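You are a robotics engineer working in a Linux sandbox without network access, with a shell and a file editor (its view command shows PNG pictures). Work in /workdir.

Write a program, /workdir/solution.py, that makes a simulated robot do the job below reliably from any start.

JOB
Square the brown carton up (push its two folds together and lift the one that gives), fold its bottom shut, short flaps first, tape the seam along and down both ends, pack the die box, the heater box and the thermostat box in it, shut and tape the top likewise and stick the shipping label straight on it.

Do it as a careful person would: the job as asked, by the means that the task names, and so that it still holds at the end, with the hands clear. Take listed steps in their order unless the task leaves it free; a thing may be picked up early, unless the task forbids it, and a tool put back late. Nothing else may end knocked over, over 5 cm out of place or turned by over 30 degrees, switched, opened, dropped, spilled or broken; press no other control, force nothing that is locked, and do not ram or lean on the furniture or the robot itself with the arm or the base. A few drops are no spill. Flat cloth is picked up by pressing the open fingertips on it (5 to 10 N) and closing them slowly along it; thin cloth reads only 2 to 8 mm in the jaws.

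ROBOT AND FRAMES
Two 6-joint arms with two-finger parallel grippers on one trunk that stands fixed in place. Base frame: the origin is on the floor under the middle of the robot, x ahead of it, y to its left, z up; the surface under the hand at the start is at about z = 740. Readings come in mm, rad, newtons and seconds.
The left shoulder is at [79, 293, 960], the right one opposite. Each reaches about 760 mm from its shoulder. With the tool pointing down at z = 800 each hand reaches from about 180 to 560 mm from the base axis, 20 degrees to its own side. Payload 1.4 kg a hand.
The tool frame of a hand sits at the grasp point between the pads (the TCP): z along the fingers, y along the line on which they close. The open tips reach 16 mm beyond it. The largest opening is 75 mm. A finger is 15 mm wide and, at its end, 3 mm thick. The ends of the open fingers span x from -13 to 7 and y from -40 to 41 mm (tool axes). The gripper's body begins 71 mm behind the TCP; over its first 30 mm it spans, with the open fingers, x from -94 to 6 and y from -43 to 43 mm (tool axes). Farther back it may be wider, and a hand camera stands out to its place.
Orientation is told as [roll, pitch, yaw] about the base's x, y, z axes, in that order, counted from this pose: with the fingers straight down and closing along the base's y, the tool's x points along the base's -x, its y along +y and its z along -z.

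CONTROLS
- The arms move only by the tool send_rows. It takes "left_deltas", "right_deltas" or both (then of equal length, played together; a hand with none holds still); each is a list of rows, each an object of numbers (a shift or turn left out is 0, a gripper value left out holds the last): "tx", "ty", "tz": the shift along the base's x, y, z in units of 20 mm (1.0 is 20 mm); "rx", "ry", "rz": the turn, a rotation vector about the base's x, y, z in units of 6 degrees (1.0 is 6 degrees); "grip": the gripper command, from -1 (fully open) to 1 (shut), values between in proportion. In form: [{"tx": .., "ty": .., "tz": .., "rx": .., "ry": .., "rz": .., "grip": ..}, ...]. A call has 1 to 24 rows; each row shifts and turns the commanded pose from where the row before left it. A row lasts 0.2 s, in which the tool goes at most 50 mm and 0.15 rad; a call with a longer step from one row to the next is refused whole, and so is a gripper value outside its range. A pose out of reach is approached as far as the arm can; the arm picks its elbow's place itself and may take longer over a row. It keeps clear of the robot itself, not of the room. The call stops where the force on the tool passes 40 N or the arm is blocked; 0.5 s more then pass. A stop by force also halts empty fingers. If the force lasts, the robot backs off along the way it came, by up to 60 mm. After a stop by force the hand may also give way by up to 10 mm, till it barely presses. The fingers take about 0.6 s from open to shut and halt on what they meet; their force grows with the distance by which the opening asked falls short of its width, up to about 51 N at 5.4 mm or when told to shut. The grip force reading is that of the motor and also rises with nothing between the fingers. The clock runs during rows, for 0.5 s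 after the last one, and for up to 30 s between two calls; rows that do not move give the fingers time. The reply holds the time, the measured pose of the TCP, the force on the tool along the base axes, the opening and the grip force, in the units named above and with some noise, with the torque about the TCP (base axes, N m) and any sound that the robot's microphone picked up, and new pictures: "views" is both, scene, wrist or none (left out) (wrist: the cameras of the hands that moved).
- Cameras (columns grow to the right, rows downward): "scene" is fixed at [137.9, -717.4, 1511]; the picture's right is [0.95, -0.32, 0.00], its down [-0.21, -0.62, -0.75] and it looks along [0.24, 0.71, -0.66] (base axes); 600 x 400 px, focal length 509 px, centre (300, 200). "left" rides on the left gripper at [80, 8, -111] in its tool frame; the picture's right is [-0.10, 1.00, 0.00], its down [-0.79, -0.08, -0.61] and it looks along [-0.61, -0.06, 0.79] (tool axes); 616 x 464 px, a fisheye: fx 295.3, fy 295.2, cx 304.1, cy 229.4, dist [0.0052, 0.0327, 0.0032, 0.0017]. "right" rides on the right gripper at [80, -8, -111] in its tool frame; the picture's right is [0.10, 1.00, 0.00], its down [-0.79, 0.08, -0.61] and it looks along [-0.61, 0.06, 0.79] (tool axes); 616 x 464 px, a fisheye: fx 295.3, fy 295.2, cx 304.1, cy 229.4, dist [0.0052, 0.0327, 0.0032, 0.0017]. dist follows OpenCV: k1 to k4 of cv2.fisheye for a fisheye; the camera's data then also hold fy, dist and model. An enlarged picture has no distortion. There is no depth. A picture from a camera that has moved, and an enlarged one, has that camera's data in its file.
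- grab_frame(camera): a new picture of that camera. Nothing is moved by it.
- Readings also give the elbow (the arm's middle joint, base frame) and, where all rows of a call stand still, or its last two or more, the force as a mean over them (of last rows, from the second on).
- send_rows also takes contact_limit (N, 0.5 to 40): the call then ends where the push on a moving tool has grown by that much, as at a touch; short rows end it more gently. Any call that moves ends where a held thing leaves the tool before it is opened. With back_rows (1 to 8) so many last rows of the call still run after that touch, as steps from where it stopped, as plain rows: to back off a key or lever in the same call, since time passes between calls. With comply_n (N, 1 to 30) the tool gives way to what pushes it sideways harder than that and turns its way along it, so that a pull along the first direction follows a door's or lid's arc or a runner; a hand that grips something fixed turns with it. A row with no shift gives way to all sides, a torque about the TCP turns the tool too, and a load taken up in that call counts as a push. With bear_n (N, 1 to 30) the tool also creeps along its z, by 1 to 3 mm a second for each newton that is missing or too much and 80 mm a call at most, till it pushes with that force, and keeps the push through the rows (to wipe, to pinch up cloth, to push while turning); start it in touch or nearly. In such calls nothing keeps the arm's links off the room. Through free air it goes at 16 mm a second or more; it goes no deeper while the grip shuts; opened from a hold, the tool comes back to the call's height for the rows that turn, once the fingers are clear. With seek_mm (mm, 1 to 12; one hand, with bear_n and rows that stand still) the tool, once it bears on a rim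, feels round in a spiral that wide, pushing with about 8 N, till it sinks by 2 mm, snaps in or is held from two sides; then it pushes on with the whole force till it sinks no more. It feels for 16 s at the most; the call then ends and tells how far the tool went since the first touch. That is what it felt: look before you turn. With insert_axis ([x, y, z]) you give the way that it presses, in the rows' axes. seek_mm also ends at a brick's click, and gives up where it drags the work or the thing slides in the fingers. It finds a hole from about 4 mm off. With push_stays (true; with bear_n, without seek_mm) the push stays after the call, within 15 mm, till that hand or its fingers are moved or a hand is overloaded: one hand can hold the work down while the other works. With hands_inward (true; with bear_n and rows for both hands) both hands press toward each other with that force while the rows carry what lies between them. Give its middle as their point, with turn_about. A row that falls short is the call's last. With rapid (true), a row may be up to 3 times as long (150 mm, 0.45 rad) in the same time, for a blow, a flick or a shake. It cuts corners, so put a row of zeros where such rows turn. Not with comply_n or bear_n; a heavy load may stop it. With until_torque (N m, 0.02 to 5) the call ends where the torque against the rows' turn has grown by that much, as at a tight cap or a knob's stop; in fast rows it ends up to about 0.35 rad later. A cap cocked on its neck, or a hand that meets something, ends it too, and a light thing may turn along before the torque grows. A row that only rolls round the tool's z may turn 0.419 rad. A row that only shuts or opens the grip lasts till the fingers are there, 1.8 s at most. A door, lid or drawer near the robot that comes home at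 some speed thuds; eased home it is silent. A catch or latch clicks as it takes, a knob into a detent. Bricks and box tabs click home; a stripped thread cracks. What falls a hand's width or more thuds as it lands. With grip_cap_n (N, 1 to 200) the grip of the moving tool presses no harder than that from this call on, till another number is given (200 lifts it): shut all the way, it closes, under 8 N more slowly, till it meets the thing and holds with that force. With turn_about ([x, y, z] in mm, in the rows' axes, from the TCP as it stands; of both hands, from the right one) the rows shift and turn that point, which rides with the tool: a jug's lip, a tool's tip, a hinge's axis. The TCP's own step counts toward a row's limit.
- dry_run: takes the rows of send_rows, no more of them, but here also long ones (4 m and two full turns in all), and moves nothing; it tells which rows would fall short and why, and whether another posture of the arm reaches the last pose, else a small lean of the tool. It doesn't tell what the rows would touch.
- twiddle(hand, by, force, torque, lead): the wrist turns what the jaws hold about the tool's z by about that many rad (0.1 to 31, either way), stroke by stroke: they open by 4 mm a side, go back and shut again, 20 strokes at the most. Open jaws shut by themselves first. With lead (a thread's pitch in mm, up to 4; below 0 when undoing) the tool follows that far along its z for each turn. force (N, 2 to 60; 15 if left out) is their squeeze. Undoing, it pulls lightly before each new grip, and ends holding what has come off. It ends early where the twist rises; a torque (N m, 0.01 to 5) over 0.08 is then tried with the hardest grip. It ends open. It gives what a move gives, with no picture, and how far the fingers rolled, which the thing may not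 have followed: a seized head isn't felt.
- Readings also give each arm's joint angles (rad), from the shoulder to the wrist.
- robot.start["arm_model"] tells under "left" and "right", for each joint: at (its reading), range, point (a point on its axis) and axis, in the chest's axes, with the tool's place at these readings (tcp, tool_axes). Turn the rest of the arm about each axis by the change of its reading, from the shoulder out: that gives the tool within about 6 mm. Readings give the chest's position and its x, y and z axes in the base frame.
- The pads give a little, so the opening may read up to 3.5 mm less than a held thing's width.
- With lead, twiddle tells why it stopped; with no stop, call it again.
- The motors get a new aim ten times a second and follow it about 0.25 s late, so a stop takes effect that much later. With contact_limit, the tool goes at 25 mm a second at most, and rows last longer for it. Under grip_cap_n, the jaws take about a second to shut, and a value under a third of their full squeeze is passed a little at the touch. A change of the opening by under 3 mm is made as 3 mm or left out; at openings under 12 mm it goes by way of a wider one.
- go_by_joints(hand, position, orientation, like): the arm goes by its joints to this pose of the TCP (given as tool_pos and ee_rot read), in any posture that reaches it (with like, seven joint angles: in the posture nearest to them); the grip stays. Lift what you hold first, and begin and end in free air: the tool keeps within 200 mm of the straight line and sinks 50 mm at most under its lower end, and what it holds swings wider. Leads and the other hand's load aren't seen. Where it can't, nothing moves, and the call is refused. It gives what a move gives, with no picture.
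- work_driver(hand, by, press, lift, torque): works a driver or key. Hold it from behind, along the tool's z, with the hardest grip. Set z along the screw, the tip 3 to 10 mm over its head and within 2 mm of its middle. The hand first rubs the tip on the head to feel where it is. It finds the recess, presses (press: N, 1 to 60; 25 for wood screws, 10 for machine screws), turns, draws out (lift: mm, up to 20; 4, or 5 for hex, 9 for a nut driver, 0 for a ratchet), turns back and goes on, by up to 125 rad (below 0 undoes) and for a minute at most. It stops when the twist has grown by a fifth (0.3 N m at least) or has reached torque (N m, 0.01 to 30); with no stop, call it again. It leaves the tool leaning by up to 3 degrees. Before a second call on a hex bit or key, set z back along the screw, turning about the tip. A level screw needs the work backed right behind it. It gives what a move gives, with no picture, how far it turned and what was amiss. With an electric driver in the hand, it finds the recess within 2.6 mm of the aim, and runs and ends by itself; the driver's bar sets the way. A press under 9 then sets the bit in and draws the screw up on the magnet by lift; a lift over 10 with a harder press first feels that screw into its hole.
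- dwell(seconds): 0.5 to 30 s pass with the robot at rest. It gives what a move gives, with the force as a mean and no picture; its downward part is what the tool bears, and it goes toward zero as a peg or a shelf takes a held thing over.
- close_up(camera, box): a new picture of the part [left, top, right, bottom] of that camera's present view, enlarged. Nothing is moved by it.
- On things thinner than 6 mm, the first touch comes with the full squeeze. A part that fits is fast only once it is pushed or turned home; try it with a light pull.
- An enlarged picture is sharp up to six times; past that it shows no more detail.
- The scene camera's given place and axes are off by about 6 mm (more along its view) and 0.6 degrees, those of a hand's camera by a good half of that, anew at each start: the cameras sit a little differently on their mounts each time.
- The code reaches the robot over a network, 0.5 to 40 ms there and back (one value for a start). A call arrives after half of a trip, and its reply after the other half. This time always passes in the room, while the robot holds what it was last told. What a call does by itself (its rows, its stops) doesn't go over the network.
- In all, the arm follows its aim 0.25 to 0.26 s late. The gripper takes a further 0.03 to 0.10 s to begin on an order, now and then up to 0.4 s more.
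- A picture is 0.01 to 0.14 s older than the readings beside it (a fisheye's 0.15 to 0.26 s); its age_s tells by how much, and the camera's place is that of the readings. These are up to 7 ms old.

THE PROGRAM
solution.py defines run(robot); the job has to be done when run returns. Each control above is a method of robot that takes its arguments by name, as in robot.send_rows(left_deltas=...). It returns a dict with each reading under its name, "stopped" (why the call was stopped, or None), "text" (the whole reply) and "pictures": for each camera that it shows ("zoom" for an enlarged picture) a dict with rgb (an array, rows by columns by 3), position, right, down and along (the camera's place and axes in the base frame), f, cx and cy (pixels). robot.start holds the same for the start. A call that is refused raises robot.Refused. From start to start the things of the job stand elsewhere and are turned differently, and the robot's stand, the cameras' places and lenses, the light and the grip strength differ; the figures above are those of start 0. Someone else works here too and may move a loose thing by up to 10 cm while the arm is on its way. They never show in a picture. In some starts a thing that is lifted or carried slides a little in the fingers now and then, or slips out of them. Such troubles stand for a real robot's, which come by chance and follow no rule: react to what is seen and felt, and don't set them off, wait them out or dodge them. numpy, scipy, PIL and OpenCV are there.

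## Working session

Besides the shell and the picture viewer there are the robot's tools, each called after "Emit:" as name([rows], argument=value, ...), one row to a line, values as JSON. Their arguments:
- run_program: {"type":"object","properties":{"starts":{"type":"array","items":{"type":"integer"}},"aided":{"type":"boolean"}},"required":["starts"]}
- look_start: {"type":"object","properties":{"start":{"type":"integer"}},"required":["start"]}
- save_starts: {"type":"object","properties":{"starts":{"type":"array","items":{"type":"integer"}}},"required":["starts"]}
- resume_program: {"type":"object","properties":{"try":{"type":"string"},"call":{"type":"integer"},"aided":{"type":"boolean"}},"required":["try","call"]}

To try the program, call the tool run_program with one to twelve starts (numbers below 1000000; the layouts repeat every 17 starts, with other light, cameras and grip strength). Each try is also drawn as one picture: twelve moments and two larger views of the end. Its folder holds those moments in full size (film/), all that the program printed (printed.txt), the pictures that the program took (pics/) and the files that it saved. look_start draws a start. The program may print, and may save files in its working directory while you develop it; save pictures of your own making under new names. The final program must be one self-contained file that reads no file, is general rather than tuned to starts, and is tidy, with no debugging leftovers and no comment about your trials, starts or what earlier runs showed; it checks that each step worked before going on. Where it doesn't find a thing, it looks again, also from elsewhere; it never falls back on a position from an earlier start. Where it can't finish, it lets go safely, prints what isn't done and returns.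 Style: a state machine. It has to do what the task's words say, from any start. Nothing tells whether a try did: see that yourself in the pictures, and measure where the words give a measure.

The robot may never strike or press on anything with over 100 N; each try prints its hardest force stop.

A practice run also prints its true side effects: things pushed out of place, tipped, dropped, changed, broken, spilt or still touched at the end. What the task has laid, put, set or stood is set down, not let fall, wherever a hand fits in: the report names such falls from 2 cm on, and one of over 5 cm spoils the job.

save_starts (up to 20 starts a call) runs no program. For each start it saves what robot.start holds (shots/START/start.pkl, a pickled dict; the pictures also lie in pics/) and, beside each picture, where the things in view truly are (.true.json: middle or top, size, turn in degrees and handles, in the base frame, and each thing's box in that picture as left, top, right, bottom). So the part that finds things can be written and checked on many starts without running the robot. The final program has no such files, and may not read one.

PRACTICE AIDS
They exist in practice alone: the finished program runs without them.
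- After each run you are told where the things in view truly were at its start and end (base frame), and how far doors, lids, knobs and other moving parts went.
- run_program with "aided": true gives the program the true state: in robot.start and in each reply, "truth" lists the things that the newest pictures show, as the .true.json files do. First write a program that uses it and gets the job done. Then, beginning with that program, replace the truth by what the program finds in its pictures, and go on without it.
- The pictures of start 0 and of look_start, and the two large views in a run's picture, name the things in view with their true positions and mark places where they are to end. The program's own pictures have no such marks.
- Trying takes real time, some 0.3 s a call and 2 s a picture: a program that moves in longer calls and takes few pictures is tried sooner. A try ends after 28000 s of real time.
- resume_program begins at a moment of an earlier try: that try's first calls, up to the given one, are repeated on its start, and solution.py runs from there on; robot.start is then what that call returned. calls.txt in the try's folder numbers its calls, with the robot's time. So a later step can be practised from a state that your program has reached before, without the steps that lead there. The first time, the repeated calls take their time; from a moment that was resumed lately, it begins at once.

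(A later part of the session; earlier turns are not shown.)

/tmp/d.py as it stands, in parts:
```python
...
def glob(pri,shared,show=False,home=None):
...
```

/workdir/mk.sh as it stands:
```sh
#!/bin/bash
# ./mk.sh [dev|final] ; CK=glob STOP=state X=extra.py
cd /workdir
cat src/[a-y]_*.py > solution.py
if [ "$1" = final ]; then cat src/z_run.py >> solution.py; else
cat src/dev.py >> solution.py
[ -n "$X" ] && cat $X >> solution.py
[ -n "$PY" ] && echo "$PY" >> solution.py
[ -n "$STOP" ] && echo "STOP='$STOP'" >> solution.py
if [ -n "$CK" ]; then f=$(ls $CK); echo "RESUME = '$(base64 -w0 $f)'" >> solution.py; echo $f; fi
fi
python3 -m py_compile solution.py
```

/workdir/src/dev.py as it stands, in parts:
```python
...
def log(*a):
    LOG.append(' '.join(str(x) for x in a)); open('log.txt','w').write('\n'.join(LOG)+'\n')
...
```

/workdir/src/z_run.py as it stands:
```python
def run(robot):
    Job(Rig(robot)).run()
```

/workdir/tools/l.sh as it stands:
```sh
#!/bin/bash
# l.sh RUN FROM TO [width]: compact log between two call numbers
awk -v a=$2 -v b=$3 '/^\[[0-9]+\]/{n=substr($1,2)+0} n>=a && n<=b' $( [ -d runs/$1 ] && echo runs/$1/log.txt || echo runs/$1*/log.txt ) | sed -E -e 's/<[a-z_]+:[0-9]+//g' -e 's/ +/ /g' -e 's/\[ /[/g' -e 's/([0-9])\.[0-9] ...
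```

Emit:
resume_program(try="093_start15", call=641, aided=true)

```text
start 15: the program ran to its end; ended at 1323 s after 164 calls; force stops 0; side effects: none; picture: runs/094_start15/film.png
truly, at the start (base frame, mm): brown carton middle [337.0, -79.0, 742.0], turned -123.0 degrees; die box middle [240.0, 128.0, 760.0], turned -69.0 degrees; brown carton inside top [300.0, -55.0, 813.0], turned -123.0 degrees; heater box middle [310.0, 338.0, 758.0], turned 105.0 degrees; thermostat box middle [362.0, 154.0, 759.0], turned 119.0 degrees; shipping label middle [481.0, 168.0, 815.0], turned -89.0 degrees; brown carton left bottom flap middle [284.0, -9.0, 748.0], turned to 0.0 degrees (shut 90.0, open 0.0); brown carton front bottom flap middle [265.0, -32.0, 742.0], turned to 0.0 degrees (shut 90.0, open 0.0); brown carton left wall middle [353.0, -54.0, 748.0], turned to 2.0 degrees (shut 90.0, open 0.0); brown carton back bottom flap middle [188.0, -149.0, 751.0], turned to 0.0 degrees (shut 90.0, open 0.0); brown carton back wall middle [261.0, -196.0, 751.0], turned to 178.0 degrees (shut 90.0, open 0.0); brown carton left top flap middle [422.0, -99.0, 748.0], turned to 0.0 degrees (shut 90.0, open 0.0); brown carton front top flap middle [409.0, -126.0, 742.0], turned to 0.0 degrees (shut 90.0, open 0.0); brown carton right wall middle [244.0, -222.0, 744.0], turned to 2.0 degrees (shut 90.0, open 0.0); brown carton back top flap middle [333.0, -243.0, 751.0], turned to 0.0 degrees (shut 90.0, open 0.0); brown carton right top flap middle [313.0, -266.0, 744.0], turned to -0.0 degrees (shut 90.0, open 0.0)
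truly, at the end (base frame, mm): brown carton middle [453.0, -94.0, 792.0], turned -67.0 degrees; shipping label middle [362.0, -134.0, 845.0], turned -158.0 degrees; label feeder middle [507.0, 168.0, 777.0], turned -89.0 degrees; red tape gun middle [377.0, -418.0, 769.0], turned 14.0 degrees; brown carton right top flap middle [412.0, -184.0, 839.0], turned to 90.0 degrees (shut 90.0, open 0.0); brown carton right wall middle [426.0, -217.0, 792.0], turned to 89.3 degrees (shut 90.0, open 0.0)
truly, parts that move: brown carton left bottom flap turns from 90 (shut) to 0 (open) degrees: 0 at the start, 0 to 141.3 on the way, 89.7 at the end; brown carton front bottom flap turns from 90 (shut) to 0 (open) degrees: 0 at the start, 0 to 90.4 on the way, 90 at the end; brown carton left wall turns from 90 (shut) to 0 (open) degrees: 2 at the start, 2 to 135 on the way, 89.3 at the end; brown carton back bottom flap turns from 90 (shut) to 0 (open) degrees: 0 at the start, 0 to 90.3 on the way, 90 at the end; brown carton back wall turns from 90 (shut) to 0 (open) degrees: 178 at the start, 45 to 178 on the way, 90.7 at the end; brown carton left top flap turns from 90 (shut) to 0 (open) degrees: 0 at the start, 0 to 138.5 on the way, 90 at the end; brown carton front top flap turns from 90 (shut) to 0 (open) degrees: 0 at the start, -1.9 to 90.3 on the way, 90.2 at the end; brown carton right wall turns from 90 (shut) to 0 (open) degrees: 2 at the start, 2 to 135 on the way, 89.3 at the end
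The job is done.
calls 805 t 1322
```

```bash
cd /workdir && tools/l.sh 094 641 740 | grep -E "LOCATE carton|===|TROUBLE|clamp:131[3-6]" | sed 's/ g0//g' | cut -c1-130 | head -34; PY="MAXT=6" ./mk.sh
```

```text
 LOCATE carton x=[390 -123 -48 90 0 0 0 0] err=[2 0 0]
[653] t1090 clamp:1314 | l [486 -44 816] e[6 -3 3] r2 F[-5 2 1] | r [292 -199 814] e[-3 8 1] r2 F[1 1 -2]
[654] t1091 clamp:1315 | l [484 -35 887] e[0 1 -13] r1 F[-2 1 -1] | r [294 -208 904] e[2 2 3] r2 F[0 1 -1]
 LOCATE carton x=[393 -127 -135 90 0 0 0 0] err=[1 0 0]
[666] t1109 clamp:1314 | l [454 -59 815] e[2 0 1] r1 F[-5 2 0] | r [312 -180 814] e[-6 11 0] r3 F[1 1 -1]
[667] t1110 clamp:1315 | l [457 -56 905] e[1 -1 4] r1 F[-2 1 -2] | r [315 -189 905] e[0 6 4] r2 F[1 2 -2]
 LOCATE carton x=[397 -128 -220 91 0 0 0 0] err=[1 1 1 ]
[679] t1127 clamp:1314 | l [297 -31 815] e[2 -1 1] r1 F[1 -2 -1] | r [455 -215 816] e[-4 0 3] r1 F[-3 2 0]
[680] t1128 clamp:1315 | l [293 -27 903] e[2 -1 3 ] r1 F[0 0 -2] | r [462 -219 899] e[0 1 -1] r1 F[0 1 -1]
 LOCATE carton x=[381 -122 -227 90 0 0 0 0] err=[2 0 0]
=== check_tape call 735 t1213
 LOCATE carton x=[381 -122 -227 90 0 0 0 0] err=?
=== peel_label call 737 t1217
 LOCATE carton x=[381 -122 -227 90 0 0 0 0] err=?
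```

View /workdir/runs/093_start2/film.png

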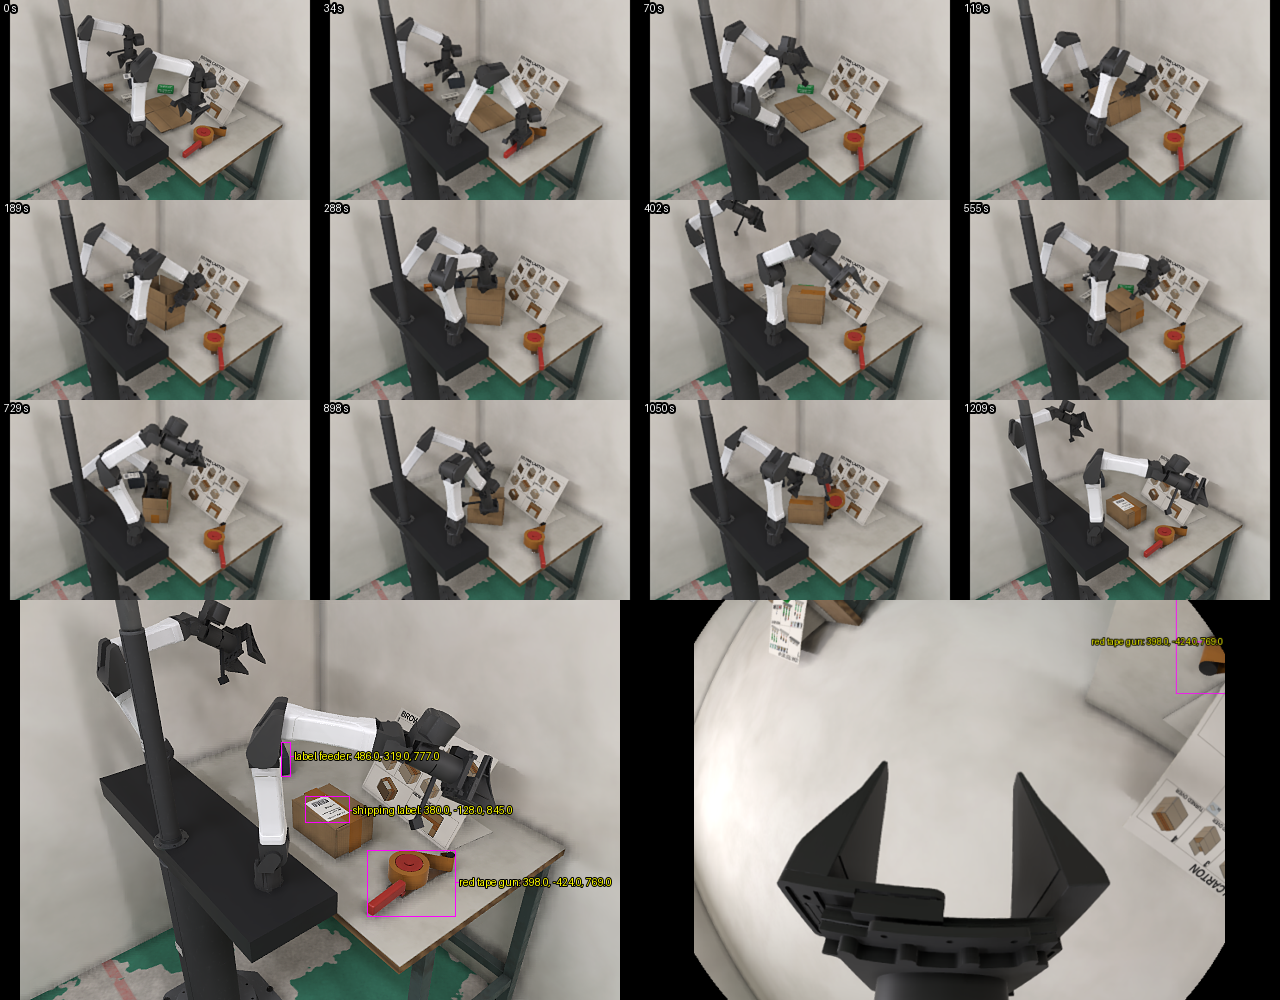

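Emit:
run_program(starts=[8,12,7,18], aided=true)

```text
start 8: the program ran to its end; ended at 1331 s after 775 calls; force stops 0; side effects: sc carton is still touched; sc carton back top is still touched; picture: runs/095_start8/film.png
truly, at the start (base frame, mm): brown carton middle [412.0, -149.0, 742.0], turned -93.0 degrees; die box middle [450.0, 51.0, 760.0], turned 145.0 degrees; brown carton inside top [367.0, -146.0, 813.0], turned -93.0 degrees; heater box middle [411.0, 180.0, 758.0], turned 82.0 degrees; thermostat box middle [645.0, 18.0, 759.0], turned 116.0 degrees; shipping label middle [587.0, 185.0, 815.0], turned -90.0 degrees; brown carton left bottom flap middle [331.0, -114.0, 748.0], turned to 0.0 degrees (shut 90.0, open 0.0); brown carton front bottom flap middle [326.0, -144.0, 742.0], turned to 0.0 degrees (shut 90.0, open 0.0); brown carton left wall middle [413.0, -119.0, 748.0], turned to 2.0 degrees (shut 90.0, open 0.0); brown carton back bottom flap middle [318.0, -284.0, 751.0], turned to 0.0 degrees (shut 90.0, open 0.0); brown carton left top flap middle [496.0, -124.0, 748.0], turned to 0.0 degrees (shut 90.0, open 0.0); brown carton back wall middle [404.0, -289.0, 751.0], turned to 178.0 degrees (shut 90.0, open 0.0); brown carton front top flap middle [498.0, -154.0, 742.0], turned to 0.0 degrees (shut 90.0, open 0.0); brown carton back top flap middle [490.0, -293.0, 751.0], turned to 0.0 degrees (shut 90.0, open 0.0); label feeder middle [613.0, 185.0, 777.0], turned -90.0 degrees
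truly, at the end (base frame, mm): brown carton middle [369.0, -175.0, 793.0], turned 131.0 degrees; die box middle [426.0, -66.0, 767.0], turned 131.0 degrees; shipping label middle [587.0, 185.0, 815.0], turned -90.0 degrees; brown carton back top flap middle [469.0, -85.0, 878.0], turned to 14.1 degrees (shut 90.0, open 0.0); brown carton front top flap middle [386.0, -161.0, 871.0], turned to 38.5 degrees (shut 90.0, open 0.0); brown carton back wall middle [476.0, -79.0, 792.0], turned to 90.9 degrees (shut 90.0, open 0.0); brown carton left top flap middle [465.0, -177.0, 841.0], turned to 86.5 degrees (shut 90.0, open 0.0); brown carton right top flap middle [379.0, -77.0, 843.0], turned to 84.4 degrees (shut 90.0, open 0.0); brown carton back bottom flap middle [449.0, -103.0, 742.0], turned to 89.9 degrees (shut 90.0, open 0.0); brown carton left wall middle [489.0, -204.0, 793.0], turned to 89.1 degrees (shut 90.0, open 0.0); brown carton left bottom flap middle [465.0, -178.0, 746.0], turned to 89.7 degrees (shut 90.0, open 0.0); brown carton right wall middle [355.0, -51.0, 793.0], turned to 89.1 degrees (shut 90.0, open 0.0); label feeder middle [613.0, 185.0, 777.0], turned -90.0 degrees; leaflet middle [794.0, -183.0, 873.0], turned -89.0 degrees; red tape gun middle [504.0, -539.0, 769.0], turned 41.0 degrees
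truly, parts that move: brown carton left bottom flap turns from 90 (shut) to 0 (open) degrees: 0 at the start, 0 to 140.4 on the way, 89.7 at the end; brown carton front bottom flap turns from 90 (shut) to 0 (open) degrees: 0 at the start, 0 to 90.4 on the way, 89.9 at the end; brown carton left wall turns from 90 (shut) to 0 (open) degrees: 2 at the start, 2 to 135 on the way, 89.1 at the end; brown carton back bottom flap turns from 90 (shut) to 0 (open) degrees: 0 at the start, 0 to 90.3 on the way, 89.9 at the end; brown carton left top flap turns from 90 (shut) to 0 (open) degrees: 0 at the start, 0 to 138.6 on the way, 86.5 at the end; brown carton back wall turns from 90 (shut) to 0 (open) degrees: 178 at the start, 45 to 178 on the way, 90.9 at the end; brown carton front top flap turns from 90 (shut) to 0 (open) degrees: 0 at the start, -1.2 to 90.3 on the way, 38.5 at the end; brown carton back top flap turns from 90 (shut) to 0 (open) degrees: 0 at the start, -28.8 to 28.3 on the way, 14.1 at the end
fold long flap: the flap doesn't go down
tape end: the hand doesn't get down to the tape gun
fold long flap: the flap doesn't go down
fold long flap: the flap doesn't go down
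fold long flap: the flap doesn't go down
fold long flap: the flap doesn't go down
Not done: shut the top, tape the top, stick the label on straight, put the tape gun back
calls 775 t 1331

start 12: the program ran to its end; ended at 1358 s after 826 calls; force stops 0; side effects: none; picture: runs/095_start12/film.png
truly, at the start (base frame, mm): brown carton middle [390.0, -30.0, 742.0], turned -90.0 degrees; die box middle [497.0, 123.0, 760.0], turned -1.0 degrees; brown carton inside top [345.0, -30.0, 813.0], turned -90.0 degrees; heater box middle [336.0, 335.0, 758.0], turned 151.0 degrees; thermostat box middle [305.0, 233.0, 759.0], turned 179.0 degrees; shipping label middle [510.0, 245.0, 815.0], turned -90.0 degrees; brown carton left bottom flap middle [308.0, 0.0, 748.0], turned to 0.0 degrees (shut 90.0, open 0.0); brown carton front bottom flap middle [304.0, -30.0, 742.0], turned to 0.0 degrees (shut 90.0, open 0.0); brown carton left wall middle [390.0, 0.0, 748.0], turned to 2.0 degrees (shut 90.0, open 0.0); brown carton back bottom flap middle [304.0, -170.0, 751.0], turned to 0.0 degrees (shut 90.0, open 0.0); label feeder middle [536.0, 245.0, 777.0], turned -90.0 degrees; brown carton right bottom flap middle [308.0, -200.0, 744.0], turned to -0.0 degrees (shut 90.0, open 0.0); brown carton back wall middle [390.0, -170.0, 751.0], turned to 178.0 degrees (shut 90.0, open 0.0); brown carton left top flap middle [472.0, 0.0, 748.0], turned to 0.0 degrees (shut 90.0, open 0.0); brown carton front top flap middle [476.0, -30.0, 742.0], turned to 0.0 degrees (shut 90.0, open 0.0); brown carton right wall middle [390.0, -200.0, 744.0], turned to 2.0 degrees (shut 90.0, open 0.0)
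truly, at the end (base frame, mm): brown carton middle [471.0, -86.0, 792.0], turned -66.0 degrees; brown carton inside top [405.0, -116.0, 748.0], turned -66.0 degrees; shipping label middle [381.0, -132.0, 845.0], turned -157.0 degrees; red tape gun middle [418.0, -419.0, 769.0], turned 10.0 degrees; label feeder middle [536.0, 245.0, 777.0], turned -90.0 degrees; brown carton right top flap middle [432.0, -177.0, 839.0], turned to 90.0 degrees (shut 90.0, open 0.0); brown carton back wall middle [340.0, -146.0, 792.0], turned to 90.7 degrees (shut 90.0, open 0.0); brown carton right wall middle [447.0, -209.0, 792.0], turned to 89.3 degrees (shut 90.0, open 0.0); brown carton back top flap middle [373.0, -132.0, 843.0], turned to 90.3 degrees (shut 90.0, open 0.0); brown carton back bottom flap middle [373.0, -132.0, 742.0], turned to 90.0 degrees (shut 90.0, open 0.0); brown carton front top flap middle [438.0, -101.0, 843.0], turned to 90.2 degrees (shut 90.0, open 0.0); brown carton left wall middle [364.0, -23.0, 792.0], turned to 89.3 degrees (shut 90.0, open 0.0); brown carton left top flap middle [379.0, -56.0, 839.0], turned to 90.0 degrees (shut 90.0, open 0.0)
truly, parts that move: brown carton left bottom flap turns from 90 (shut) to 0 (open) degrees: 0 at the start, 0 to 140.5 on the way, 89.7 at the end; brown carton front bottom flap turns from 90 (shut) to 0 (open) degrees: 0 at the start, 0 to 90.4 on the way, 90 at the end; brown carton left wall turns from 90 (shut) to 0 (open) degrees: 2 at the start, 2 to 135 on the way, 89.3 at the end; brown carton back bottom flap turns from 90 (shut) to 0 (open) degrees: 0 at the start, -0.7 to 90.3 on the way, 90 at the end; brown carton right bottom flap turns from 90 (shut) to 0 (open) degrees: -0 at the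 start, -0 to 138.8 on the way, 89.7 at the end; brown carton back wall turns from 90 (shut) to 0 (open) degrees: 178 at the start, 45 to 178 on the way, 90.7 at the end; brown carton left top flap turns from 90 (shut) to 0 (open) degrees: 0 at the start, 0 to 138.3 on the way, 90 at the end; brown carton front top flap turns from 90 (shut) to 0 (open) degrees: 0 at the start, -1 to 90.4 on the way, 90.2 at the end
The job is done.
calls 826 t 1358

start 7: the program ran to its end; ended at 1358 s after 827 calls; force stops 0; side effects: none; picture: runs/095_start7/film.png
truly, at the start (base frame, mm): brown carton middle [395.0, -84.0, 742.0], turned -103.0 degrees; die box middle [309.0, 111.0, 760.0], turned -2.0 degrees; brown carton inside top [351.0, -74.0, 813.0], turned -103.0 degrees; heater box middle [246.0, 216.0, 758.0], turned -96.0 degrees; thermostat box middle [367.0, 236.0, 759.0], turned -125.0 degrees; shipping label middle [493.0, 194.0, 815.0], turned -114.0 degrees; label feeder middle [517.0, 184.0, 777.0], turned -114.0 degrees; brown carton left bottom flap middle [321.0, -36.0, 748.0], turned to 0.0 degrees (shut 90.0, open 0.0); brown carton front bottom flap middle [310.0, -65.0, 742.0], turned to 0.0 degrees (shut 90.0, open 0.0); brown carton left wall middle [401.0, -55.0, 748.0], turned to 2.0 degrees (shut 90.0, open 0.0); brown carton back bottom flap middle [280.0, -201.0, 751.0], turned to 0.0 degrees (shut 90.0, open 0.0); brown carton back wall middle [364.0, -220.0, 751.0], turned to 178.0 degrees (shut 90.0, open 0.0); brown carton left top flap middle [482.0, -73.0, 748.0], turned to 0.0 degrees (shut 90.0, open 0.0); brown carton front top flap middle [479.0, -103.0, 742.0], turned to 0.0 degrees (shut 90.0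, open 0.0); brown carton back top flap middle [448.0, -239.0, 751.0], turned to 0.0 degrees (shut 90.0, open 0.0); leaflet middle [675.0, -159.0, 873.0], turned -77.0 degrees
truly, at the end (base frame, mm): brown carton middle [465.0, -126.0, 792.0], turned -90.0 degrees; shipping label middle [368.0, -129.0, 845.0], turned -180.0 degrees; red tape gun middle [391.0, -499.0, 769.0], turned 13.0 degrees; brown carton right wall middle [393.0, -228.0, 792.0], turned to 89.2 degrees (shut 90.0, open 0.0); brown carton right top flap middle [393.0, -192.0, 839.0], turned to 90.0 degrees (shut 90.0, open 0.0); brown carton back top flap middle [357.0, -127.0, 843.0], turned to 90.3 degrees (shut 90.0, open 0.0); brown carton back wall middle [322.0, -127.0, 792.0], turned to 90.8 degrees (shut 90.0, open 0.0); brown carton back bottom flap middle [357.0, -127.0, 742.0], turned to 90.0 degrees (shut 90.0, open 0.0); brown carton front top flap middle [430.0, -125.0, 843.0], turned to 90.2 degrees (shut 90.0, open 0.0)
truly, parts that move: brown carton left bottom flap turns from 90 (shut) to 0 (open) degrees: 0 at the start, 0 to 139.8 on the way, 89.7 at the end; brown carton front bottom flap turns from 90 (shut) to 0 (open) degrees: 0 at the start, 0 to 90.3 on the way, 90 at the end; brown carton left wall turns from 90 (shut) to 0 (open) degrees: 2 at the start, 2 to 135 on the way, 89.2 at the end; brown carton back bottom flap turns from 90 (shut) to 0 (open) degrees: 0 at the start, 0 to 90.3 on the way, 90 at the end; brown carton back wall turns from 90 (shut) to 0 (open) degrees: 178 at the start, 45 to 178 on the way, 90.8 at the end; brown carton left top flap turns from 90 (shut) to 0 (open) degrees: 0 at the start, 0 to 138.3 on the way, 90 at the end; brown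 carton front top flap turns from 90 (shut) to 0 (open) degrees: 0 at the start, -1.8 to 90.3 on the way, 90.2 at the end; brown carton back top flap turns from 90 (shut) to 0 (open) degrees: 0 at the start, 0 to 90.4 on the way, 90.3 at the end
pack: the die box is no longer where it was
The job is done.
calls 827 t 1358

start 18: the program ran to its end; ended at 490 s after 270 calls; force stops 0; side effects: none; picture: runs/095_start18/film.png
truly, at the start (base frame, mm): die box middle [400.0, 52.0, 760.0], turned 10.0 degrees; brown carton inside top [439.0, -148.0, 813.0], turned -108.0 degrees; heater box middle [386.0, 271.0, 758.0], turned 19.0 degrees; thermostat box middle [522.0, 66.0, 759.0], turned 10.0 degrees; shipping label middle [509.0, 266.0, 815.0], turned -96.0 degrees; brown carton left bottom flap middle [412.0, -108.0, 748.0], turned to 0.0 degrees (shut 90.0, open 0.0); brown carton front bottom flap middle [399.0, -136.0, 742.0], turned to 0.0 degrees (shut 90.0, open 0.0); brown carton back bottom flap middle [356.0, -269.0, 751.0], turned to 0.0 degrees (shut 90.0, open 0.0); brown carton left wall middle [490.0, -134.0, 748.0], turned to 2.0 degrees (shut 90.0, open 0.0); brown carton back wall middle [438.0, -295.0, 751.0], turned to 178.0 degrees (shut 90.0, open 0.0); brown carton left top flap middle [569.0, -159.0, 748.0], turned to 0.0 degrees (shut 90.0, open 0.0); brown carton front top flap middle [563.0, -189.0, 742.0], turned to 0.0 degrees (shut 90.0, open 0.0); brown carton back top flap middle [520.0, -322.0, 751.0], turned to 0.0 degrees (shut 90.0, open 0.0); label feeder middle [535.0, 263.0, 777.0], turned -96.0 degrees
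truly, at the end (base frame, mm): brown carton middle [373.0, -161.0, 861.0], turned -47.0 degrees; die box middle [504.0, 143.0, 760.0], turned 0.0 degrees; brown carton inside top [426.0, -112.0, 906.0], turned -47.0 degrees; heater box middle [386.0, 271.0, 758.0], turned 19.0 degrees; thermostat box middle [361.0, 185.0, 759.0], turned 30.0 degrees; shipping label middle [509.0, 266.0, 815.0], turned -96.0 degrees; brown carton left bottom flap middle [381.0, -65.0, 908.0], turned to 90.0 degrees (shut 90.0, open 0.0)
truly, parts that move: brown carton left bottom flap turns from 90 (shut) to 0 (open) degrees: 0 at the start, 0 to 141.3 on the way, 90 at the end; brown carton front bottom flap turns from 90 (shut) to 0 (open) degrees: 0 at the start, -0.1 to 90.4 on the way, 90.4 at the end; brown carton back bottom flap turns from 90 (shut) to 0 (open) degrees: 0 at the start, 0 to 90.3 on the way, 90.1 at the end; brown carton left wall turns from 90 (shut) to 0 (open) degrees: 2 at the start, 2 to 135 on the way, 89.2 at the end; brown carton back wall turns from 90 (shut) to 0 (open) degrees: 178 at the start, 45 to 178 on the way, 90.8 at the end; brown carton left top flap turns from 90 (shut) to 0 (open) degrees: 0 at the start, 0 to 0 on the way, -0 at the end; brown carton front top flap turns from 90 (shut) to 0 (open) degrees: 0 at the start, 0 to 3.6 on the way, 1.9 at the end; brown carton back top flap turns from 90 (shut) to 0 (open) degrees: 0 at the start, 0 to 3.5 on the way, 0.4 at the end
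ready gun: the hand doesn't get down to the tape gun
tape end: the right hand was stopped: stopped in row 17 (right hand): the held thing left the tool; the commanded pose is now the measured one
tape end: out of reach for the right arm
tape end: out of reach for the right arm
tape end: out of reach for the right arm
tape end: out of reach for the right arm
Not done: tape the bottom, pack the boxes, shut the top, tape the top, stick the label on straight, put the tape gun back
calls 270 t 488
```

```bash
cd /workdir; grep -E "^===|TROUBLE" runs/095_start8/log.txt | cut -c1-120 | sed -n '8,60p' | sed 's/=== //' | tr '\n' ';'; echo; echo; grep -E "^===|TROUBLE" runs/095_start18/log.txt | cut -c1-150 | sed 's/=== //' | tr '\n' ';'
```

```text
fold_short_flap call 127 t229;fold_short_flap call 150 t265;crease_short_flaps call 161 t284;fold_long_flap call 174 t327;fold_long_flap call 196 t365;TROUBLE the flap doesn't go down ['fold_long_flap:1956', 'fold:1436', 'expect:30'];fold_long_flap call 206 t382;tape_end call 217 t400;TROUBLE the hand doesn't get down to the tape gun ['tape_end:1972', 'take:1471', 'grasp:1457', 'expect:30'];tape_end call 227 t412;check_tape call 284 t493;tape_end call 286 t496;check_tape call 383 t644;tip_over call 385 t647;stand_up call 411 t688;find_box call 424 t710;pack call 430 t714;find_box call 463 t769;pack call 466 t773;find_box call 503 t831;ready_box call 505 t831;find_box call 532 t875;ready_box call 536 t878;find_box call 549 t903;pack call 552 t903;find_box call 588 t966;fold_short_flap call 588 t966;fold_short_flap call 614 t1004;crease_short_flaps call 624 t1017;fold_long_flap call 635 t1057;fold_long_flap call 659 t1097;TROUBLE the flap doesn't go down ['fold_long_flap:1956', 'fold:1436', 'expect:30'];fold_long_flap call 668 t1113;TROUBLE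 the flap doesn't go down ['fold_long_flap:1956', 'fold:1436', 'expect:30'];crease_short_flaps call 676 t1127;fold_long_flap call 703 t1192;TROUBLE the flap doesn't go down ['fold_long_flap:1956', 'fold:1436', 'expect:30'];crease_short_flaps call 729 t1232;fold_long_flap call 753 t1294;TROUBLE the flap doesn't go down ['fold_long_flap:1956', 'fold:1436', 'expect:30'];crease_short_flaps call 775 t1331;

survey call 0 t0;ready_gun call 14 t24;TROUBLE the hand doesn't get down to the tape gun ['ready_gun:1675', 'move_gun:1666', 'take:1471', 'grasp:1457', 'expect:30'];ready_gun call 22 t50;make_room call 39 t77;make_room call 52 t100;make_room call 66 t127;square_up call 66 t127;square_up call 110 t215;stand_up call 112 t218;fold_short_flap call 124 t237;fold_short_flap call 146 t270;crease_short_flaps call 157 t284;fold_long_flap call 168 t323;fold_long_flap call 192 t362;tape_end call 205 t381;TROUBLE the right hand was stopped: stopped in row 17 (right hand): the held thing left the tool; the commanded pose is now the measured one ['tape_en;tape_end call 249 t448;TROUBLE out of reach for the right arm ['tape_end:1970', 'move_gun:1666', 'take:1471', 'grasp:1453', 'approach:697', 'posture:704'];tape_end call 261 t464;TROUBLE out of reach for the right arm ['tape_end:1970', 'move_gun:1666', 'take:1471', 'grasp:1453', 'approach:697', 'posture:704'];tape_end call 264 t472;TROUBLE out of reach for the right arm ['tape_end:1970', 'move_gun:1666', 'take:1471', 'grasp:1453', 'approach:697', 'posture:704'];tape_end call 267 t481;TROUBLE out of reach for the right arm ['tape_end:1970', 'move_gun:1666', 'take:1471', 'grasp:1453', 'approach:697', 'posture:704'];tape_end call 270 t488;
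```

```bash
cd /workdir && tools/l.sh 095_start8 146 217 | grep -E "===|TROUBLE|fold:14(2[89]|3[0-9])|both|pic.*scene|LOCATE" | sed 's/ g0//g' | cut -c1-150 | tail -32; echo ......; tools/l.sh 095_start8 614 676 | grep -E "===|TROUBLE|fold:14(3[0-9])|both|crease_short|pic.*scene|LOCATE" | sed 's/ g0//g' | cut -c1-150
```

```text
=== crease_short_flaps call 161 t284
[163] pic#35 scene C[342,-124,861]y-87t90 lb=53 lw=87 rb=57
 LOCATE carton x=[411 -125 -88 88 0 0 0 0] err=[-2 -2 0]
=== fold_long_flap call 174 t327
[176] pic#38 scene C[342,-122,861]y-87t90 lb=84 lw=87 rb=84
 LOCATE carton x=[411 -123 -88 88 0 0 0 0] err=[-2 -2 0]
[186] pic#41 scene C[366,-169,861]y-47t90 lb=84 lw=87 rb=84
 LOCATE carton x=[418 -124 -47 87 0 0 0 0] err=[-2 -2 0]
[192] t355 fold:1430 | l [489 -63 897] e[1 -1 1 ] r1 F[1 0 0] | r [345 -184 969] e[0 -1 0 ] r0 F[2 1 2]
[193] t358 fold:1433 | l [472 -73 888] e[-3 -1 -8] r1 F[7 0 -1] | r [399 -140 956] e[5 2 1] r1 F[-5 -5 2]
[194] t361 fold:1435 | l [474 -72 890] e[-1 0 -6] r1 F[4 -2 0] | r [408 -131 914] e[4 2 0] r1 F[0 -1 13]
[195] t363 fold:1437 | l [489 -58 903] e[-2 0 1 ] r0 F[-4 2 0] | r [387 -143 965] e[-1 2 -1] r1 F[0 1 -2]
[196] t365 fold:1438 | l [495 -61 998] e[3 -1 -3] r1 F[0 0 -2] | r [380 -150 1002] e[-1 1 0] r1 F[0 0 -2]
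=== fold_long_flap call 196 t365
[198] pic#44 scene C[370,-168,861]y-47t90 fb=49 lb=88 rb=86
 LOCATE carton x=[421 -121 -47 88 0 0 0 0] err=?
[203] t375 fold:1430 | r [355 -178 900] e[4 1 3] r1 F[-2 -1 -1]
[204] t376 fold:1430 | r [350 -181 895] e[0 0 -1] r0 F[0 1 2]
[204] t376 fold:1430 | l [491 -58 972] e[0 0 2] r1 F[1 0 1] | r [350 -181 895] e[0 0 -1] r0 F[0 1 2]
[205] t378 fold:1433 | l [462 -83 958] e[18 15 3] r4 F[6 5 6] | r [367 -166 899] e[4 3 3] r1 F[-6 -3 1]
[206] t382 fold:1435 | l [465 -87 934] e[31 20 20] r7 F[0 7 18] | r [363 -172 895] e[0 -2 0] r1 F[-5 -2 0]
TROUBLE the flap doesn't go down ['fold_long_flap:1956', 'fold:1436', 'expect:30']
=== fold_long_flap call 206 t382
[208] pic#47 scene C[364,-176,861]y-42t90 fb=49 kb=4 lb=88 lw=88 rb=85
 LOCATE carton x=[413 -126 -43 88 0 0 0 0] err=[-1 -1 0]
[213] t391 fold:1430 | l [476 -59 970] e[0 0 1] r0 F[3 -3 1]
[213] t391 fold:1430 | l [476 -59 970] e[0 0 1] r0 F[3 -3 1] | r [346 -189 898] e[0 0 2 ] r0 F[-1 0 1]
[214] t393 fold:1433 | l [428 -100 950] e[-4 2 -5] r1 F[7 2 4] | r [365 -174 902] e[8 4 5] r2 F[-6 -4 1]
[215] t397 fold:1435 | l [422 -106 917] e[-1 4 3 ] r1 F[-1 3 14] | r [365 -176 900] e[8 2 4] r2 F[-2 0 1]
[216] t399 fold:1437 | l [434 -97 967] e[-2 0 0] r1 F[-1 0 -2] | r [343 -192 902] e[1 0 0 ] r1 F[3 1 1]
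[217] t400 fold:1438 | l [443 -92 1008] e[-1 0 6] r1 F[-4 2 -1] | r [346 -190 1006] e[4 2 4] r2 F[-2 0 -1]
=== tape_end call 217 t400
......
[614] t1004 fold:1438 | l [423 -47 928] e[0 0 0] r0 F[0 0 -2] | r [411 -251 926] e[-2 0 -2] r0 F[-1 1 -2]
=== fold_short_flap call 614 t1004
[615] pic#139 scene C[350,-123,792]y88t90 kb=90 lb=90 lw=88 rb=90 rt=49
 LOCATE carton x=[418 -126 -92 93 0 0 0 0] err=[-3 -2 0]
[620] t1009 fold:1430 | l [423 -3 821] e[0 0 -1] r0 F[-2 2 0]
[620] t1009 fold:1430 | l [423 -3 821] e[0 0 -1] r0 F[-2 2 0] | r [414 -250 896] e[1 -1 0 ] r1 F[0 -1 2]
[621] t1011 fold:1433 | l [425 -24 828] e[1 -4 5] r1 F[-2 4 1] | r [413 -185 880] e[-3 0 -2] r0 F[-1 -3 4]
[622] t1013 fold:1435 | l [424 -22 827] e[1 -2 4] r0 F[-1 1 0] | r [413 -174 825] e[-3 0 -3] r1 F[0 -1 5]
[623] t1015 fold:1437 | l [421 2 827] e[-2 0 -1] r1 F[3 -3 -2] | r [413 -191 891] e[-1 1 -3] r1 F[0 1 -2]
[624] t1017 fold:1438 | l [424 0 933] e[0 -1 4] r1 F[-1 0 -2] | r [413 -200 927] e[-2 2 -2] r1 F[0 1 -2]
=== crease_short_flaps call 624 t1017
[626] pic#142 scene C[350,-123,792]y88t90 fb=90 kb=90 lt=56 lw=88 rb=90 rt=49
 LOCATE carton x=[418 -125 -93 93 0 0 0 0] err=[-4 -2 0]
[627] t1023 crease_short_flaps:1942 | l [423 -56 930] e[2 -2 0] r0 F[-2 2 -1] | r [413 -199 926] e[0 -1 -3] r1 F[0 0 1]
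[631] t1025 crease_short_flaps:1944 | l [421 -53 897] e[0 0 -1] r0 F[0 1 -1]
[631] t1025 crease_short_flaps:1944 | l [421 -53 897] e[0 0 -1] r0 F[0 1 -1] | r [416 -196 898] e[1 1 -1] r0 F[0 0 1]
[632] t1028 crease_short_flaps:1946 | l [422 -73 795] e[1 -4 1] r1 F[0 -2 5] | r [412 -178 791] e[-3 4 -2] r1 F[0 2 4]
[634] t1056 crease_short_flaps:1948 | l [418 -72 851] e[-1 3 -7] r2 F[0 0 -1] | r [415 -175 855] e[0 0 -3] r1 F[0 0 -2]
[635] t1057 crease_short_flaps:1949 | l [423 -54 928] e[2 0 -1 ] r0 F[0 0 -1] | r [416 -193 931] e[2 4 1] r0 F[0 0 -2]
=== fold_long_flap call 635 t1057
[637] pic#145 scene C[350,-123,792]y88t90 fb=90 kb=90 lt=84 lw=88 rb=90 rt=82
 LOCATE carton x=[418 -125 -92 93 0 0 0 0] err=[-3 -2 0]
[649] pic#148 scene C[379,-175,792]y134t90 fb=90 kb=90 lb=90 lt=84 lw=88 rt=82
 LOCATE carton x=[425 -126 -46 93 0 0 0 0] err=[-3 -2 0]
[655] t1087 fold:1430 | l [490 -57 825] e[1 0 -2] r1 F[3 -1 -1]
[655] t1087 fold:1430 | l [490 -57 825] e[1 0 -2] r1 F[3 -1 -1] | r [362 -189 900] e[2 1 0] r1 F[0 -1 1]
[656] t1090 fold:1433 | l [471 -69 818] e[-6 0 -9] r1 F[5 1 -2] | r [406 -142 886] e[2 3 0] r1 F[-6 -4 4]
[657] t1094 fold:1435 | l [473 -67 818] e[-4 0 -9] r1 F[2 -2 -2] | r [416 -133 844] e[4 3 0] r1 F[0 0 11]
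[658] t1096 fold:1437 | l [488 -52 831] e[-4 0 -2 ] r1 F[-3 1 0] | r [398 -149 896] e[0 0 -1] r1 F[0 0 -2]
[659] t1097 fold:1438 | l [490 -52 934] e[-1 0 0] r1 F[-1 -1 -1] | r [392 -156 931] e[0 0 -2 ] r0 F[0 0 -1]
=== fold_long_flap call 659 t1097
[661] pic#151 scene C[382,-174,792]y136t90 ft=49
 LOCATE carton x=[428 -124 -45 91 0 0 0 0] err=?
[666] t1107 fold:1430 | r [367 -189 826] e[2 0 0] r1 F[1 0 -2]
[666] t1107 fold:1430 | l [496 -58 901] e[2 -1 0] r1 F[0 0 1] | r [367 -189 826] e[2 0 0] r1 F[1 0 -2]
[667] t1109 fold:1433 | l [466 -84 880] e[16 17 -6] r4 F[6 7 6] | r [379 -177 830] e[2 1 2] r1 F[-5 -3 0]
[668] t1113 fold:1435 | l [471 -86 853] e[29 24 7] r6 F[3 8 18] | r [372 -181 826] e[-3 -1 0] r1 F[-2 -1 0]
TROUBLE the flap doesn't go down ['fold_long_flap:1956', 'fold:1436', 'expect:30']
=== fold_long_flap call 668 t1113
[670] pic#154 scene C[376,-177,792]y134t90 fb=90 ft=49 kb=90 kt=3 lb=90 lt=87 lw=89 rt=86
 LOCATE carton x=[424 -129 -47 91 0 0 0 0] err=[-3 -2 0]
[674] t1120 fold:1430 | l [495 -66 901] e[1 -1 1] r0 F[0 0 1] | r [359 -195 826] e[-1 0 -1] r1 F[0 0 2]
[675] t1123 fold:1433 | l [465 -91 881] e[16 17 -4] r4 F[7 5 7] | r [378 -184 831] e[6 0 4] r2 F[-6 -5 0]
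[676] t1127 fold:1435 | l [473 -88 852] e[33 29 7] r7 F[2 9 17] | r [378 -185 828] e[6 -2 1] r1 F[-5 -1 1]
TROUBLE the flap doesn't go down ['fold_long_flap:1956', 'fold:1436', 'expect:30']
=== crease_short_flaps call 676 t1127
```

```bash
cd /workdir && cat > tools/flapstat.py <<'EOF'
import glob,re,sys
for d in sorted(glob.glob('runs/*_start*')):
    if int(d[5:8])<int(sys.argv[1]): continue
    try: L=open(d+'/log.txt').read().split('\n')
    except: continue
    out=[];want=False
    for l in L:
        if l.startswith('=== fold_long_flap'): want=True; out.append('|')
        elif want and 'pic#' in l and 'scene' in l and 'lw=' in l:
            v=dict(re.findall(r'(\w\w)=(-?\d+)',l)); top='792' in l or '793' in l
            out.append(('T' if top else 'B')+'/'.join(v.get(k,'?') for k in (('lt','rt') if top else ('lb','rb')))+' s'+v['lw']); want=False
        elif l.startswith('TROUBLE') and 'flap' in l: out.append('JAM')
    if out: print(d[5:],' '.join(out))
EOF
python3 tools/flapstat.py 76
```

```text
076_start0 | B84/84 s87 | B88/85 s88 | T84/82 s88 | T87/86 s89 JAM
076_start11 | B85/83 s87 | B88/85 s88
076_start2 | B84/84 s88 | B87/86 s89
078_start1 | B84/85 s88 | B88/86 s89 | T84/82 s89 | T87/86 s89
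078_start11 | B85/84 s88 | B87/86 s89 | T84/82 s89 | T87/86 s89
078_start2 | B85/84 s87 | B88/86 s89 | T84/82 s88 | T87/86 s89
080_start0 | B84/84 s87 | B88/86 s89 | T84/82 s88 | T87/86 s89
080_start10 | B85/84 s87 | B88/85 s88 | T84/82 s88 JAM | T84/82 s88 | T87/86 s89
080_start12 | B85/83 s88 | B88/85 s88 JAM | B87/87 s89 JAM | B87/88 s88 JAM | B87/88 s88 JAM
080_start2 | B85/84 s87 | B88/86 s89 | T84/82 s88 JAM | T84/82 s88 | T87/86 s89
083_start12 | B84/83 s87 | B88/86 s89
083_start2 | B84/84 s88 | B88/86 s89
083_start6 | B86/83 s87 | B88/85 s88
083_start8 | B84/84 s87 | B87/87 s89
084_start3 | B84/84 s87 | B88/85 s88 | T84/82 s89 | T87/86 s89
084_start4 | B85/83 s88 | B88/86 s89 | T84/82 s88 | T87/86 s89
084_start5 | B85/83 s87 | B88/86 s89 | T84/82 s89 | T87/86 s89
084_start9 | B85/83 s88 | B88/86 s89 | T84/82 s88 JAM | T84/82 s88 | T87/86 s89
085_start13 | B85/84 s87 | B88/85 s88 | T84/82 s89 | T87/86 s89
085_start14 | B85/84 s88 JAM | B85/83 s87 | B88/85 s88 | T84/82 s88 JAM | T84/82 s88 | T87/86 s89
085_start15 | B84/84 s88 | B88/86 s89 | T84/74 s89 JAM | T84/74 s89 JAM | T84/74 s89 JAM
085_start16 | B85/84 s87 | B88/85 s88
089_start15 | B84/84 s87 | B87/86 s89 | T84/82 s88 | T87/86 s89
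089_start6 | B85/83 s88 | B88/85 s88 | T84/82 s89 | T87/86 s89
093_start15 | B85/84 s87 | B88/85 s88 | T84/82 s89 | T87/86 s89
093_start16 | B85/84 s87 | B88/85 s88 | T84/82 s88 | T87/86 s89
093_start2 | B85/84 s88 | B88/86 s89 | T84/82 s89 | T87/86 s89
093_start9 | B85/84 s88 | B88/85 s88 | T84/82 s88 | T87/86 s89
095_start12 | B85/83 s88 | B88/85 s88 | T84/82 s89 | T87/86 s89
095_start18 | B84/84 s87 | B88/86 s89
095_start7 | B85/84 s87 | B88/86 s89 | T84/82 s88 | T87/86 s89
095_start8 | B84/84 s87 | JAM | B88/85 s88 | T84/82 s88 | JAM | T87/86 s89 JAM | T87/85 s89 JAM | T86/84 s89 JAM
```

```bash
cd /workdir; for r in 080_start12 085_start14 084_start9; do echo $r; grep -B2 "TROUBLE the flap" runs/$r/log.txt | sed -E 's/<[a-z_]+:[0-9]+//g; s/ +/ /g; s/([0-9])\.[0-9]+/\1/g; s/\. / /g; s/\.\]/]/g; s/ g0//g' | cut -c1-140 | head -7; done
```

```text
080_start12
[193] t340 fold:1394 | l [ 392 -108 931] e[-40 -9 -23] r9 F[ 2 -2 2] | r [ 372 -167 906] e[14 8 10] r4 F[-2 -2 -1]
[194] t344 fold:1396 | l [ 402 -110 910] e[-22 -3 -3] r5 F[-3 3 17] | r [ 369 -170 904] e[11 4 7] r3 F[-1 -1 0]
TROUBLE the flap doesn't go down ['fold_long_flap:1858', 'fold:1397', 'expect:29']
--
[244] t443 fold:1394 | l [ 406 -105 933] e[-27 -2 -22] r6 F[2 0 2] | r [ 367 -169 903] e[10 6 7] r2 F[-2 -1 -0]
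[245] t447 fold:1396 | l [ 401 -104 892] e[-23 6 -22] r6 F[-3 0 11] | r [ 368 -170 903] e[11 5 6] r2 F[-2 -1 -1]
TROUBLE the flap doesn't go down ['fold_long_flap:1858', 'fold:1397', 'expect:29']
085_start14
084_start9
```

```bash
cd /workdir && cat src/c_things.py | sed -n 1,181p | grep -v '^\s*$' | sed -n '30,150p'
```

```text
    def adopt(self, x):
        self.x = x
    def variants(self):
        return [(form, self.x) for form in self.forms or [self.form]]
    def blocks(self, x=None):
        x = self.x if x is None else x
        return [part.placed(on_table(x), rz(x[2])) for part in self.form]
    def corners(self, x=None):
        return np.vstack([block.corners() for block in self.blocks(x)])
    def balls(self):
        """Centres and radii of balls that fill it, in its own axes."""
        found = []
        for part in self.form:
            radius = min(part.half.min(), 15)
            if radius > 5:
                points = grid(*(np.linspace(radius - half, half - radius, math.ceil(half/radius - 0.3)) for half in part.half))
                points = part.centre + points @ part.axes.T
                found += [(*p, radius + 2) for p in points[part.distance(points) < 5 - radius]]
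        return np.array(found).reshape(-1, 4)
class Held(Thing):
    """Something in the fingers, with its origin and axes as they should be; x is its shift and turn in the tool's axes."""
    def __init__(self, form, origin, axes, tcp, R, doubt):
        super().__init__(form, doubt=doubt)
        self.frames = origin, axes, tcp, R
    def pose(self, x):
        origin, axes, tcp, R = self.frames
        turn = exp_rot(R @ np.radians(x[3:]))
        return tcp + R @ x[:3] + turn @ (origin - tcp), turn @ axes
    def blocks(self, x=None):
        return [part.placed(*self.pose(self.x if x is None else x)) for part in self.form]
class Form(collections.namedtuple('Form', 'lying lower_shut flaps')):
    """The carton lies or stands, and its lower end is shut or not; flaps are the upper ones' angles: short -x, +x, long -y, +y."""
    OPEN, SHUT = (0,)*4, (90,)*4
    def folded(self, angle, *flaps):
        return self._replace(flaps=tuple(angle if k in flaps else old for k, old in enumerate(self.flaps)))
class Carton(Thing):
    """The carton. x also holds the angle between its walls, and how far the upper flaps are off the angles of its form.
    Where it lies, the upper flaps are those at its own -y. Where the angle between the walls is in doubt, skews lists some."""
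    LONG, SHORT, WALL, FLAP, CARD = 200.0, 140.0, 101.0, 70.0, 4.0
    CREASES = 47, 47, 51, 51
    def __init__(self):
        super().__init__(Form(True, False, Form.OPEN), 180, 0.4, (15, 15, 10, 0, 0, 0, 0, 0))
        self.x[3], self.skews = 2.0, ()
    def variants(self):
        return [(form, np.concatenate([x[:3], [skew], x[4:]])) for form, x in super().variants() for skew in self.skews or [x[3]]]
    def adopt(self, x):
        self.x = x*(np.arange(len(x)) < 4)
    def middle(self, x=None):
        """The middle of the walls."""
        x = self.x if x is None else x
        if self.form.lying:
            return on_table(x) + (self.CARD + self.SHORT/2*abs(sind(x[3])))*EZ
        return on_table(x) + (52 if self.form.lower_shut else 121)*EZ
    @property
    def top(self):
        return self.middle() + 53*EZ
    @property
    def flat(self):
        return bool(self.form.lying and self.x[3] < 9)
    def reach(self):
        """Half its length and half its width on the table."""
        return V(170 if self.flat else 104, 121 if self.form.lying else 74)
    def crease(self, flap):
        """The middle of an upper flap's crease, and the way from there across the standing carton."""
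        inward = (1, -1)[flap % 2]*toward(self.x[2] + self.x[3]*(flap > 1))
        return self.middle() - ((self.LONG, self.SHORT)[flap > 1] + self.CARD)/2*inward + self.CREASES[flap]*EZ, inward
    def blocks(self, x=None):
        x = self.x if x is None else x
        slant, parts = toward(x[3]), []
        for k, (along, width, across, depth) in enumerate([(slant, self.SHORT, EX, self.LONG)]*2 + [(EX, self.LONG, slant, self.SHORT)]*2):
            side = (-1, 1)[k % 2]
            out = cross(along, EZ)*side*(1 if k < 2 else -1)
            middle = side*depth/2*across + self.CARD/2*out
            parts.append(Block(middle, (width + 4, self.CARD, self.WALL), 'card', np.column_stack([along, out, EZ])))
            upper = self.form.flaps[k] + x[4 + k]*(0 if self.form.flaps == Form.SHUT else 2 if 30 < self.form.flaps[k] < 70 else 1)
            for end, angle in ((1, upper), (-1, 90*self.form.lower_shut)):
                flap = cosd(angle)*end*EZ - sind(angle)*out
                parts.append(Block(middle + self.CREASES[k]*end*EZ + self.FLAP/2*flap, (width - 5, self.CARD, self.FLAP), 'card',
                                   np.column_stack([along, cross(flap, along), flap])))
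        R = rz(x[2]) @ rot(EX, 90) if self.form.lying else rz(x[2])
        return [part.placed(self.middle(x), R) for part in parts]
BOXES = {'heater box': ('white', 115, 46, 36), 'die box': ('green', 110, 52, 40), 'thermostat box': ('orange', 62, 46, 38)}
GUN = [Block((-86.7, -18.5, 29), (127, 20, 29), 'red'), Block((36.4, 9.2, 29), (106, 106, 48), 'orange', hull=Block.RING),
       Block((36.4, 9.2, 54), (74, 74, 1), 'hub', hull=Block.RING), Block((141, -50, 29), (25, 25, 52), 'dark', hull=Block.RING),
       Block((100, -35, 29), (80, 30, 48), None, rz(-20))]
TAPE = [GUN[1], Block((141, -50, 29), (25, 25, 48), 'orange', hull=Block.RING), Block((116, -30, 29), (83, 1, 48), 'orange', rz(-47))]
FEEDER = [Block((0, 30.3, 36.5), (119, 109, 73), 'dark'), Block((0, 0, 75), (76, 114, 0.2), 'white')]
LABEL = [Block((0, 0, 0), (76, 114, 0.2), 'pale')]
SHEET = [Block((0, 0, 0), (420, 306, 1)), Block((101, -95, 1), (97, 68, 1), 'card'),
         Block((-97, -101, 1), (92, 70, 1), 'card', hull=Block.RING), Block((-45, 0, 1), (84, 62, 1), 'card', hull=Block.RING)]
LEAFLET = [part.placed(V(0, -20, 132), rot(EX, 60)) for part in SHEET]
FINGER = np.array([(6, 0, 16), (6, 3, 16), (-7, 0, 16), (6, 0, -10), (-18, 0, -10), (6, 8, -10)], float)
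def bulk(x, size):
    """A plain box that stands for something else."""
    thing = Thing([Block((0, 0, size[2]/2), size)])
    thing.x = x
    return thing
def box_forms(name):
    """A box as it stands, and as it may lie after a fall. The white one is known by its top and the print on that."""
    paint, a, b, c = BOXES[name]
    return [[Block((0, 0, z/2), (x, y, z), paint)] if paint != 'white' else
            [Block((0, 0, z/2), (x, y, z)), Block((0, 0, z), (x, y, 0.1), 'pale'), Block((0, 0, z), (x - 19, y - 16, 0.1), 'ink')]
            for x, y, z in ((a, b, c), (a, c, b), (b, c, a)) if z < 80]
def things_of_the_job():
    things = {'carton': Carton(), 'label feeder': Thing(FEEDER), 'tape gun': Thing(GUN)}
    return things | {name: Thing(box_forms(name)[0], 180, 0.65, weight=1.5) for name in reversed(BOXES)}
```

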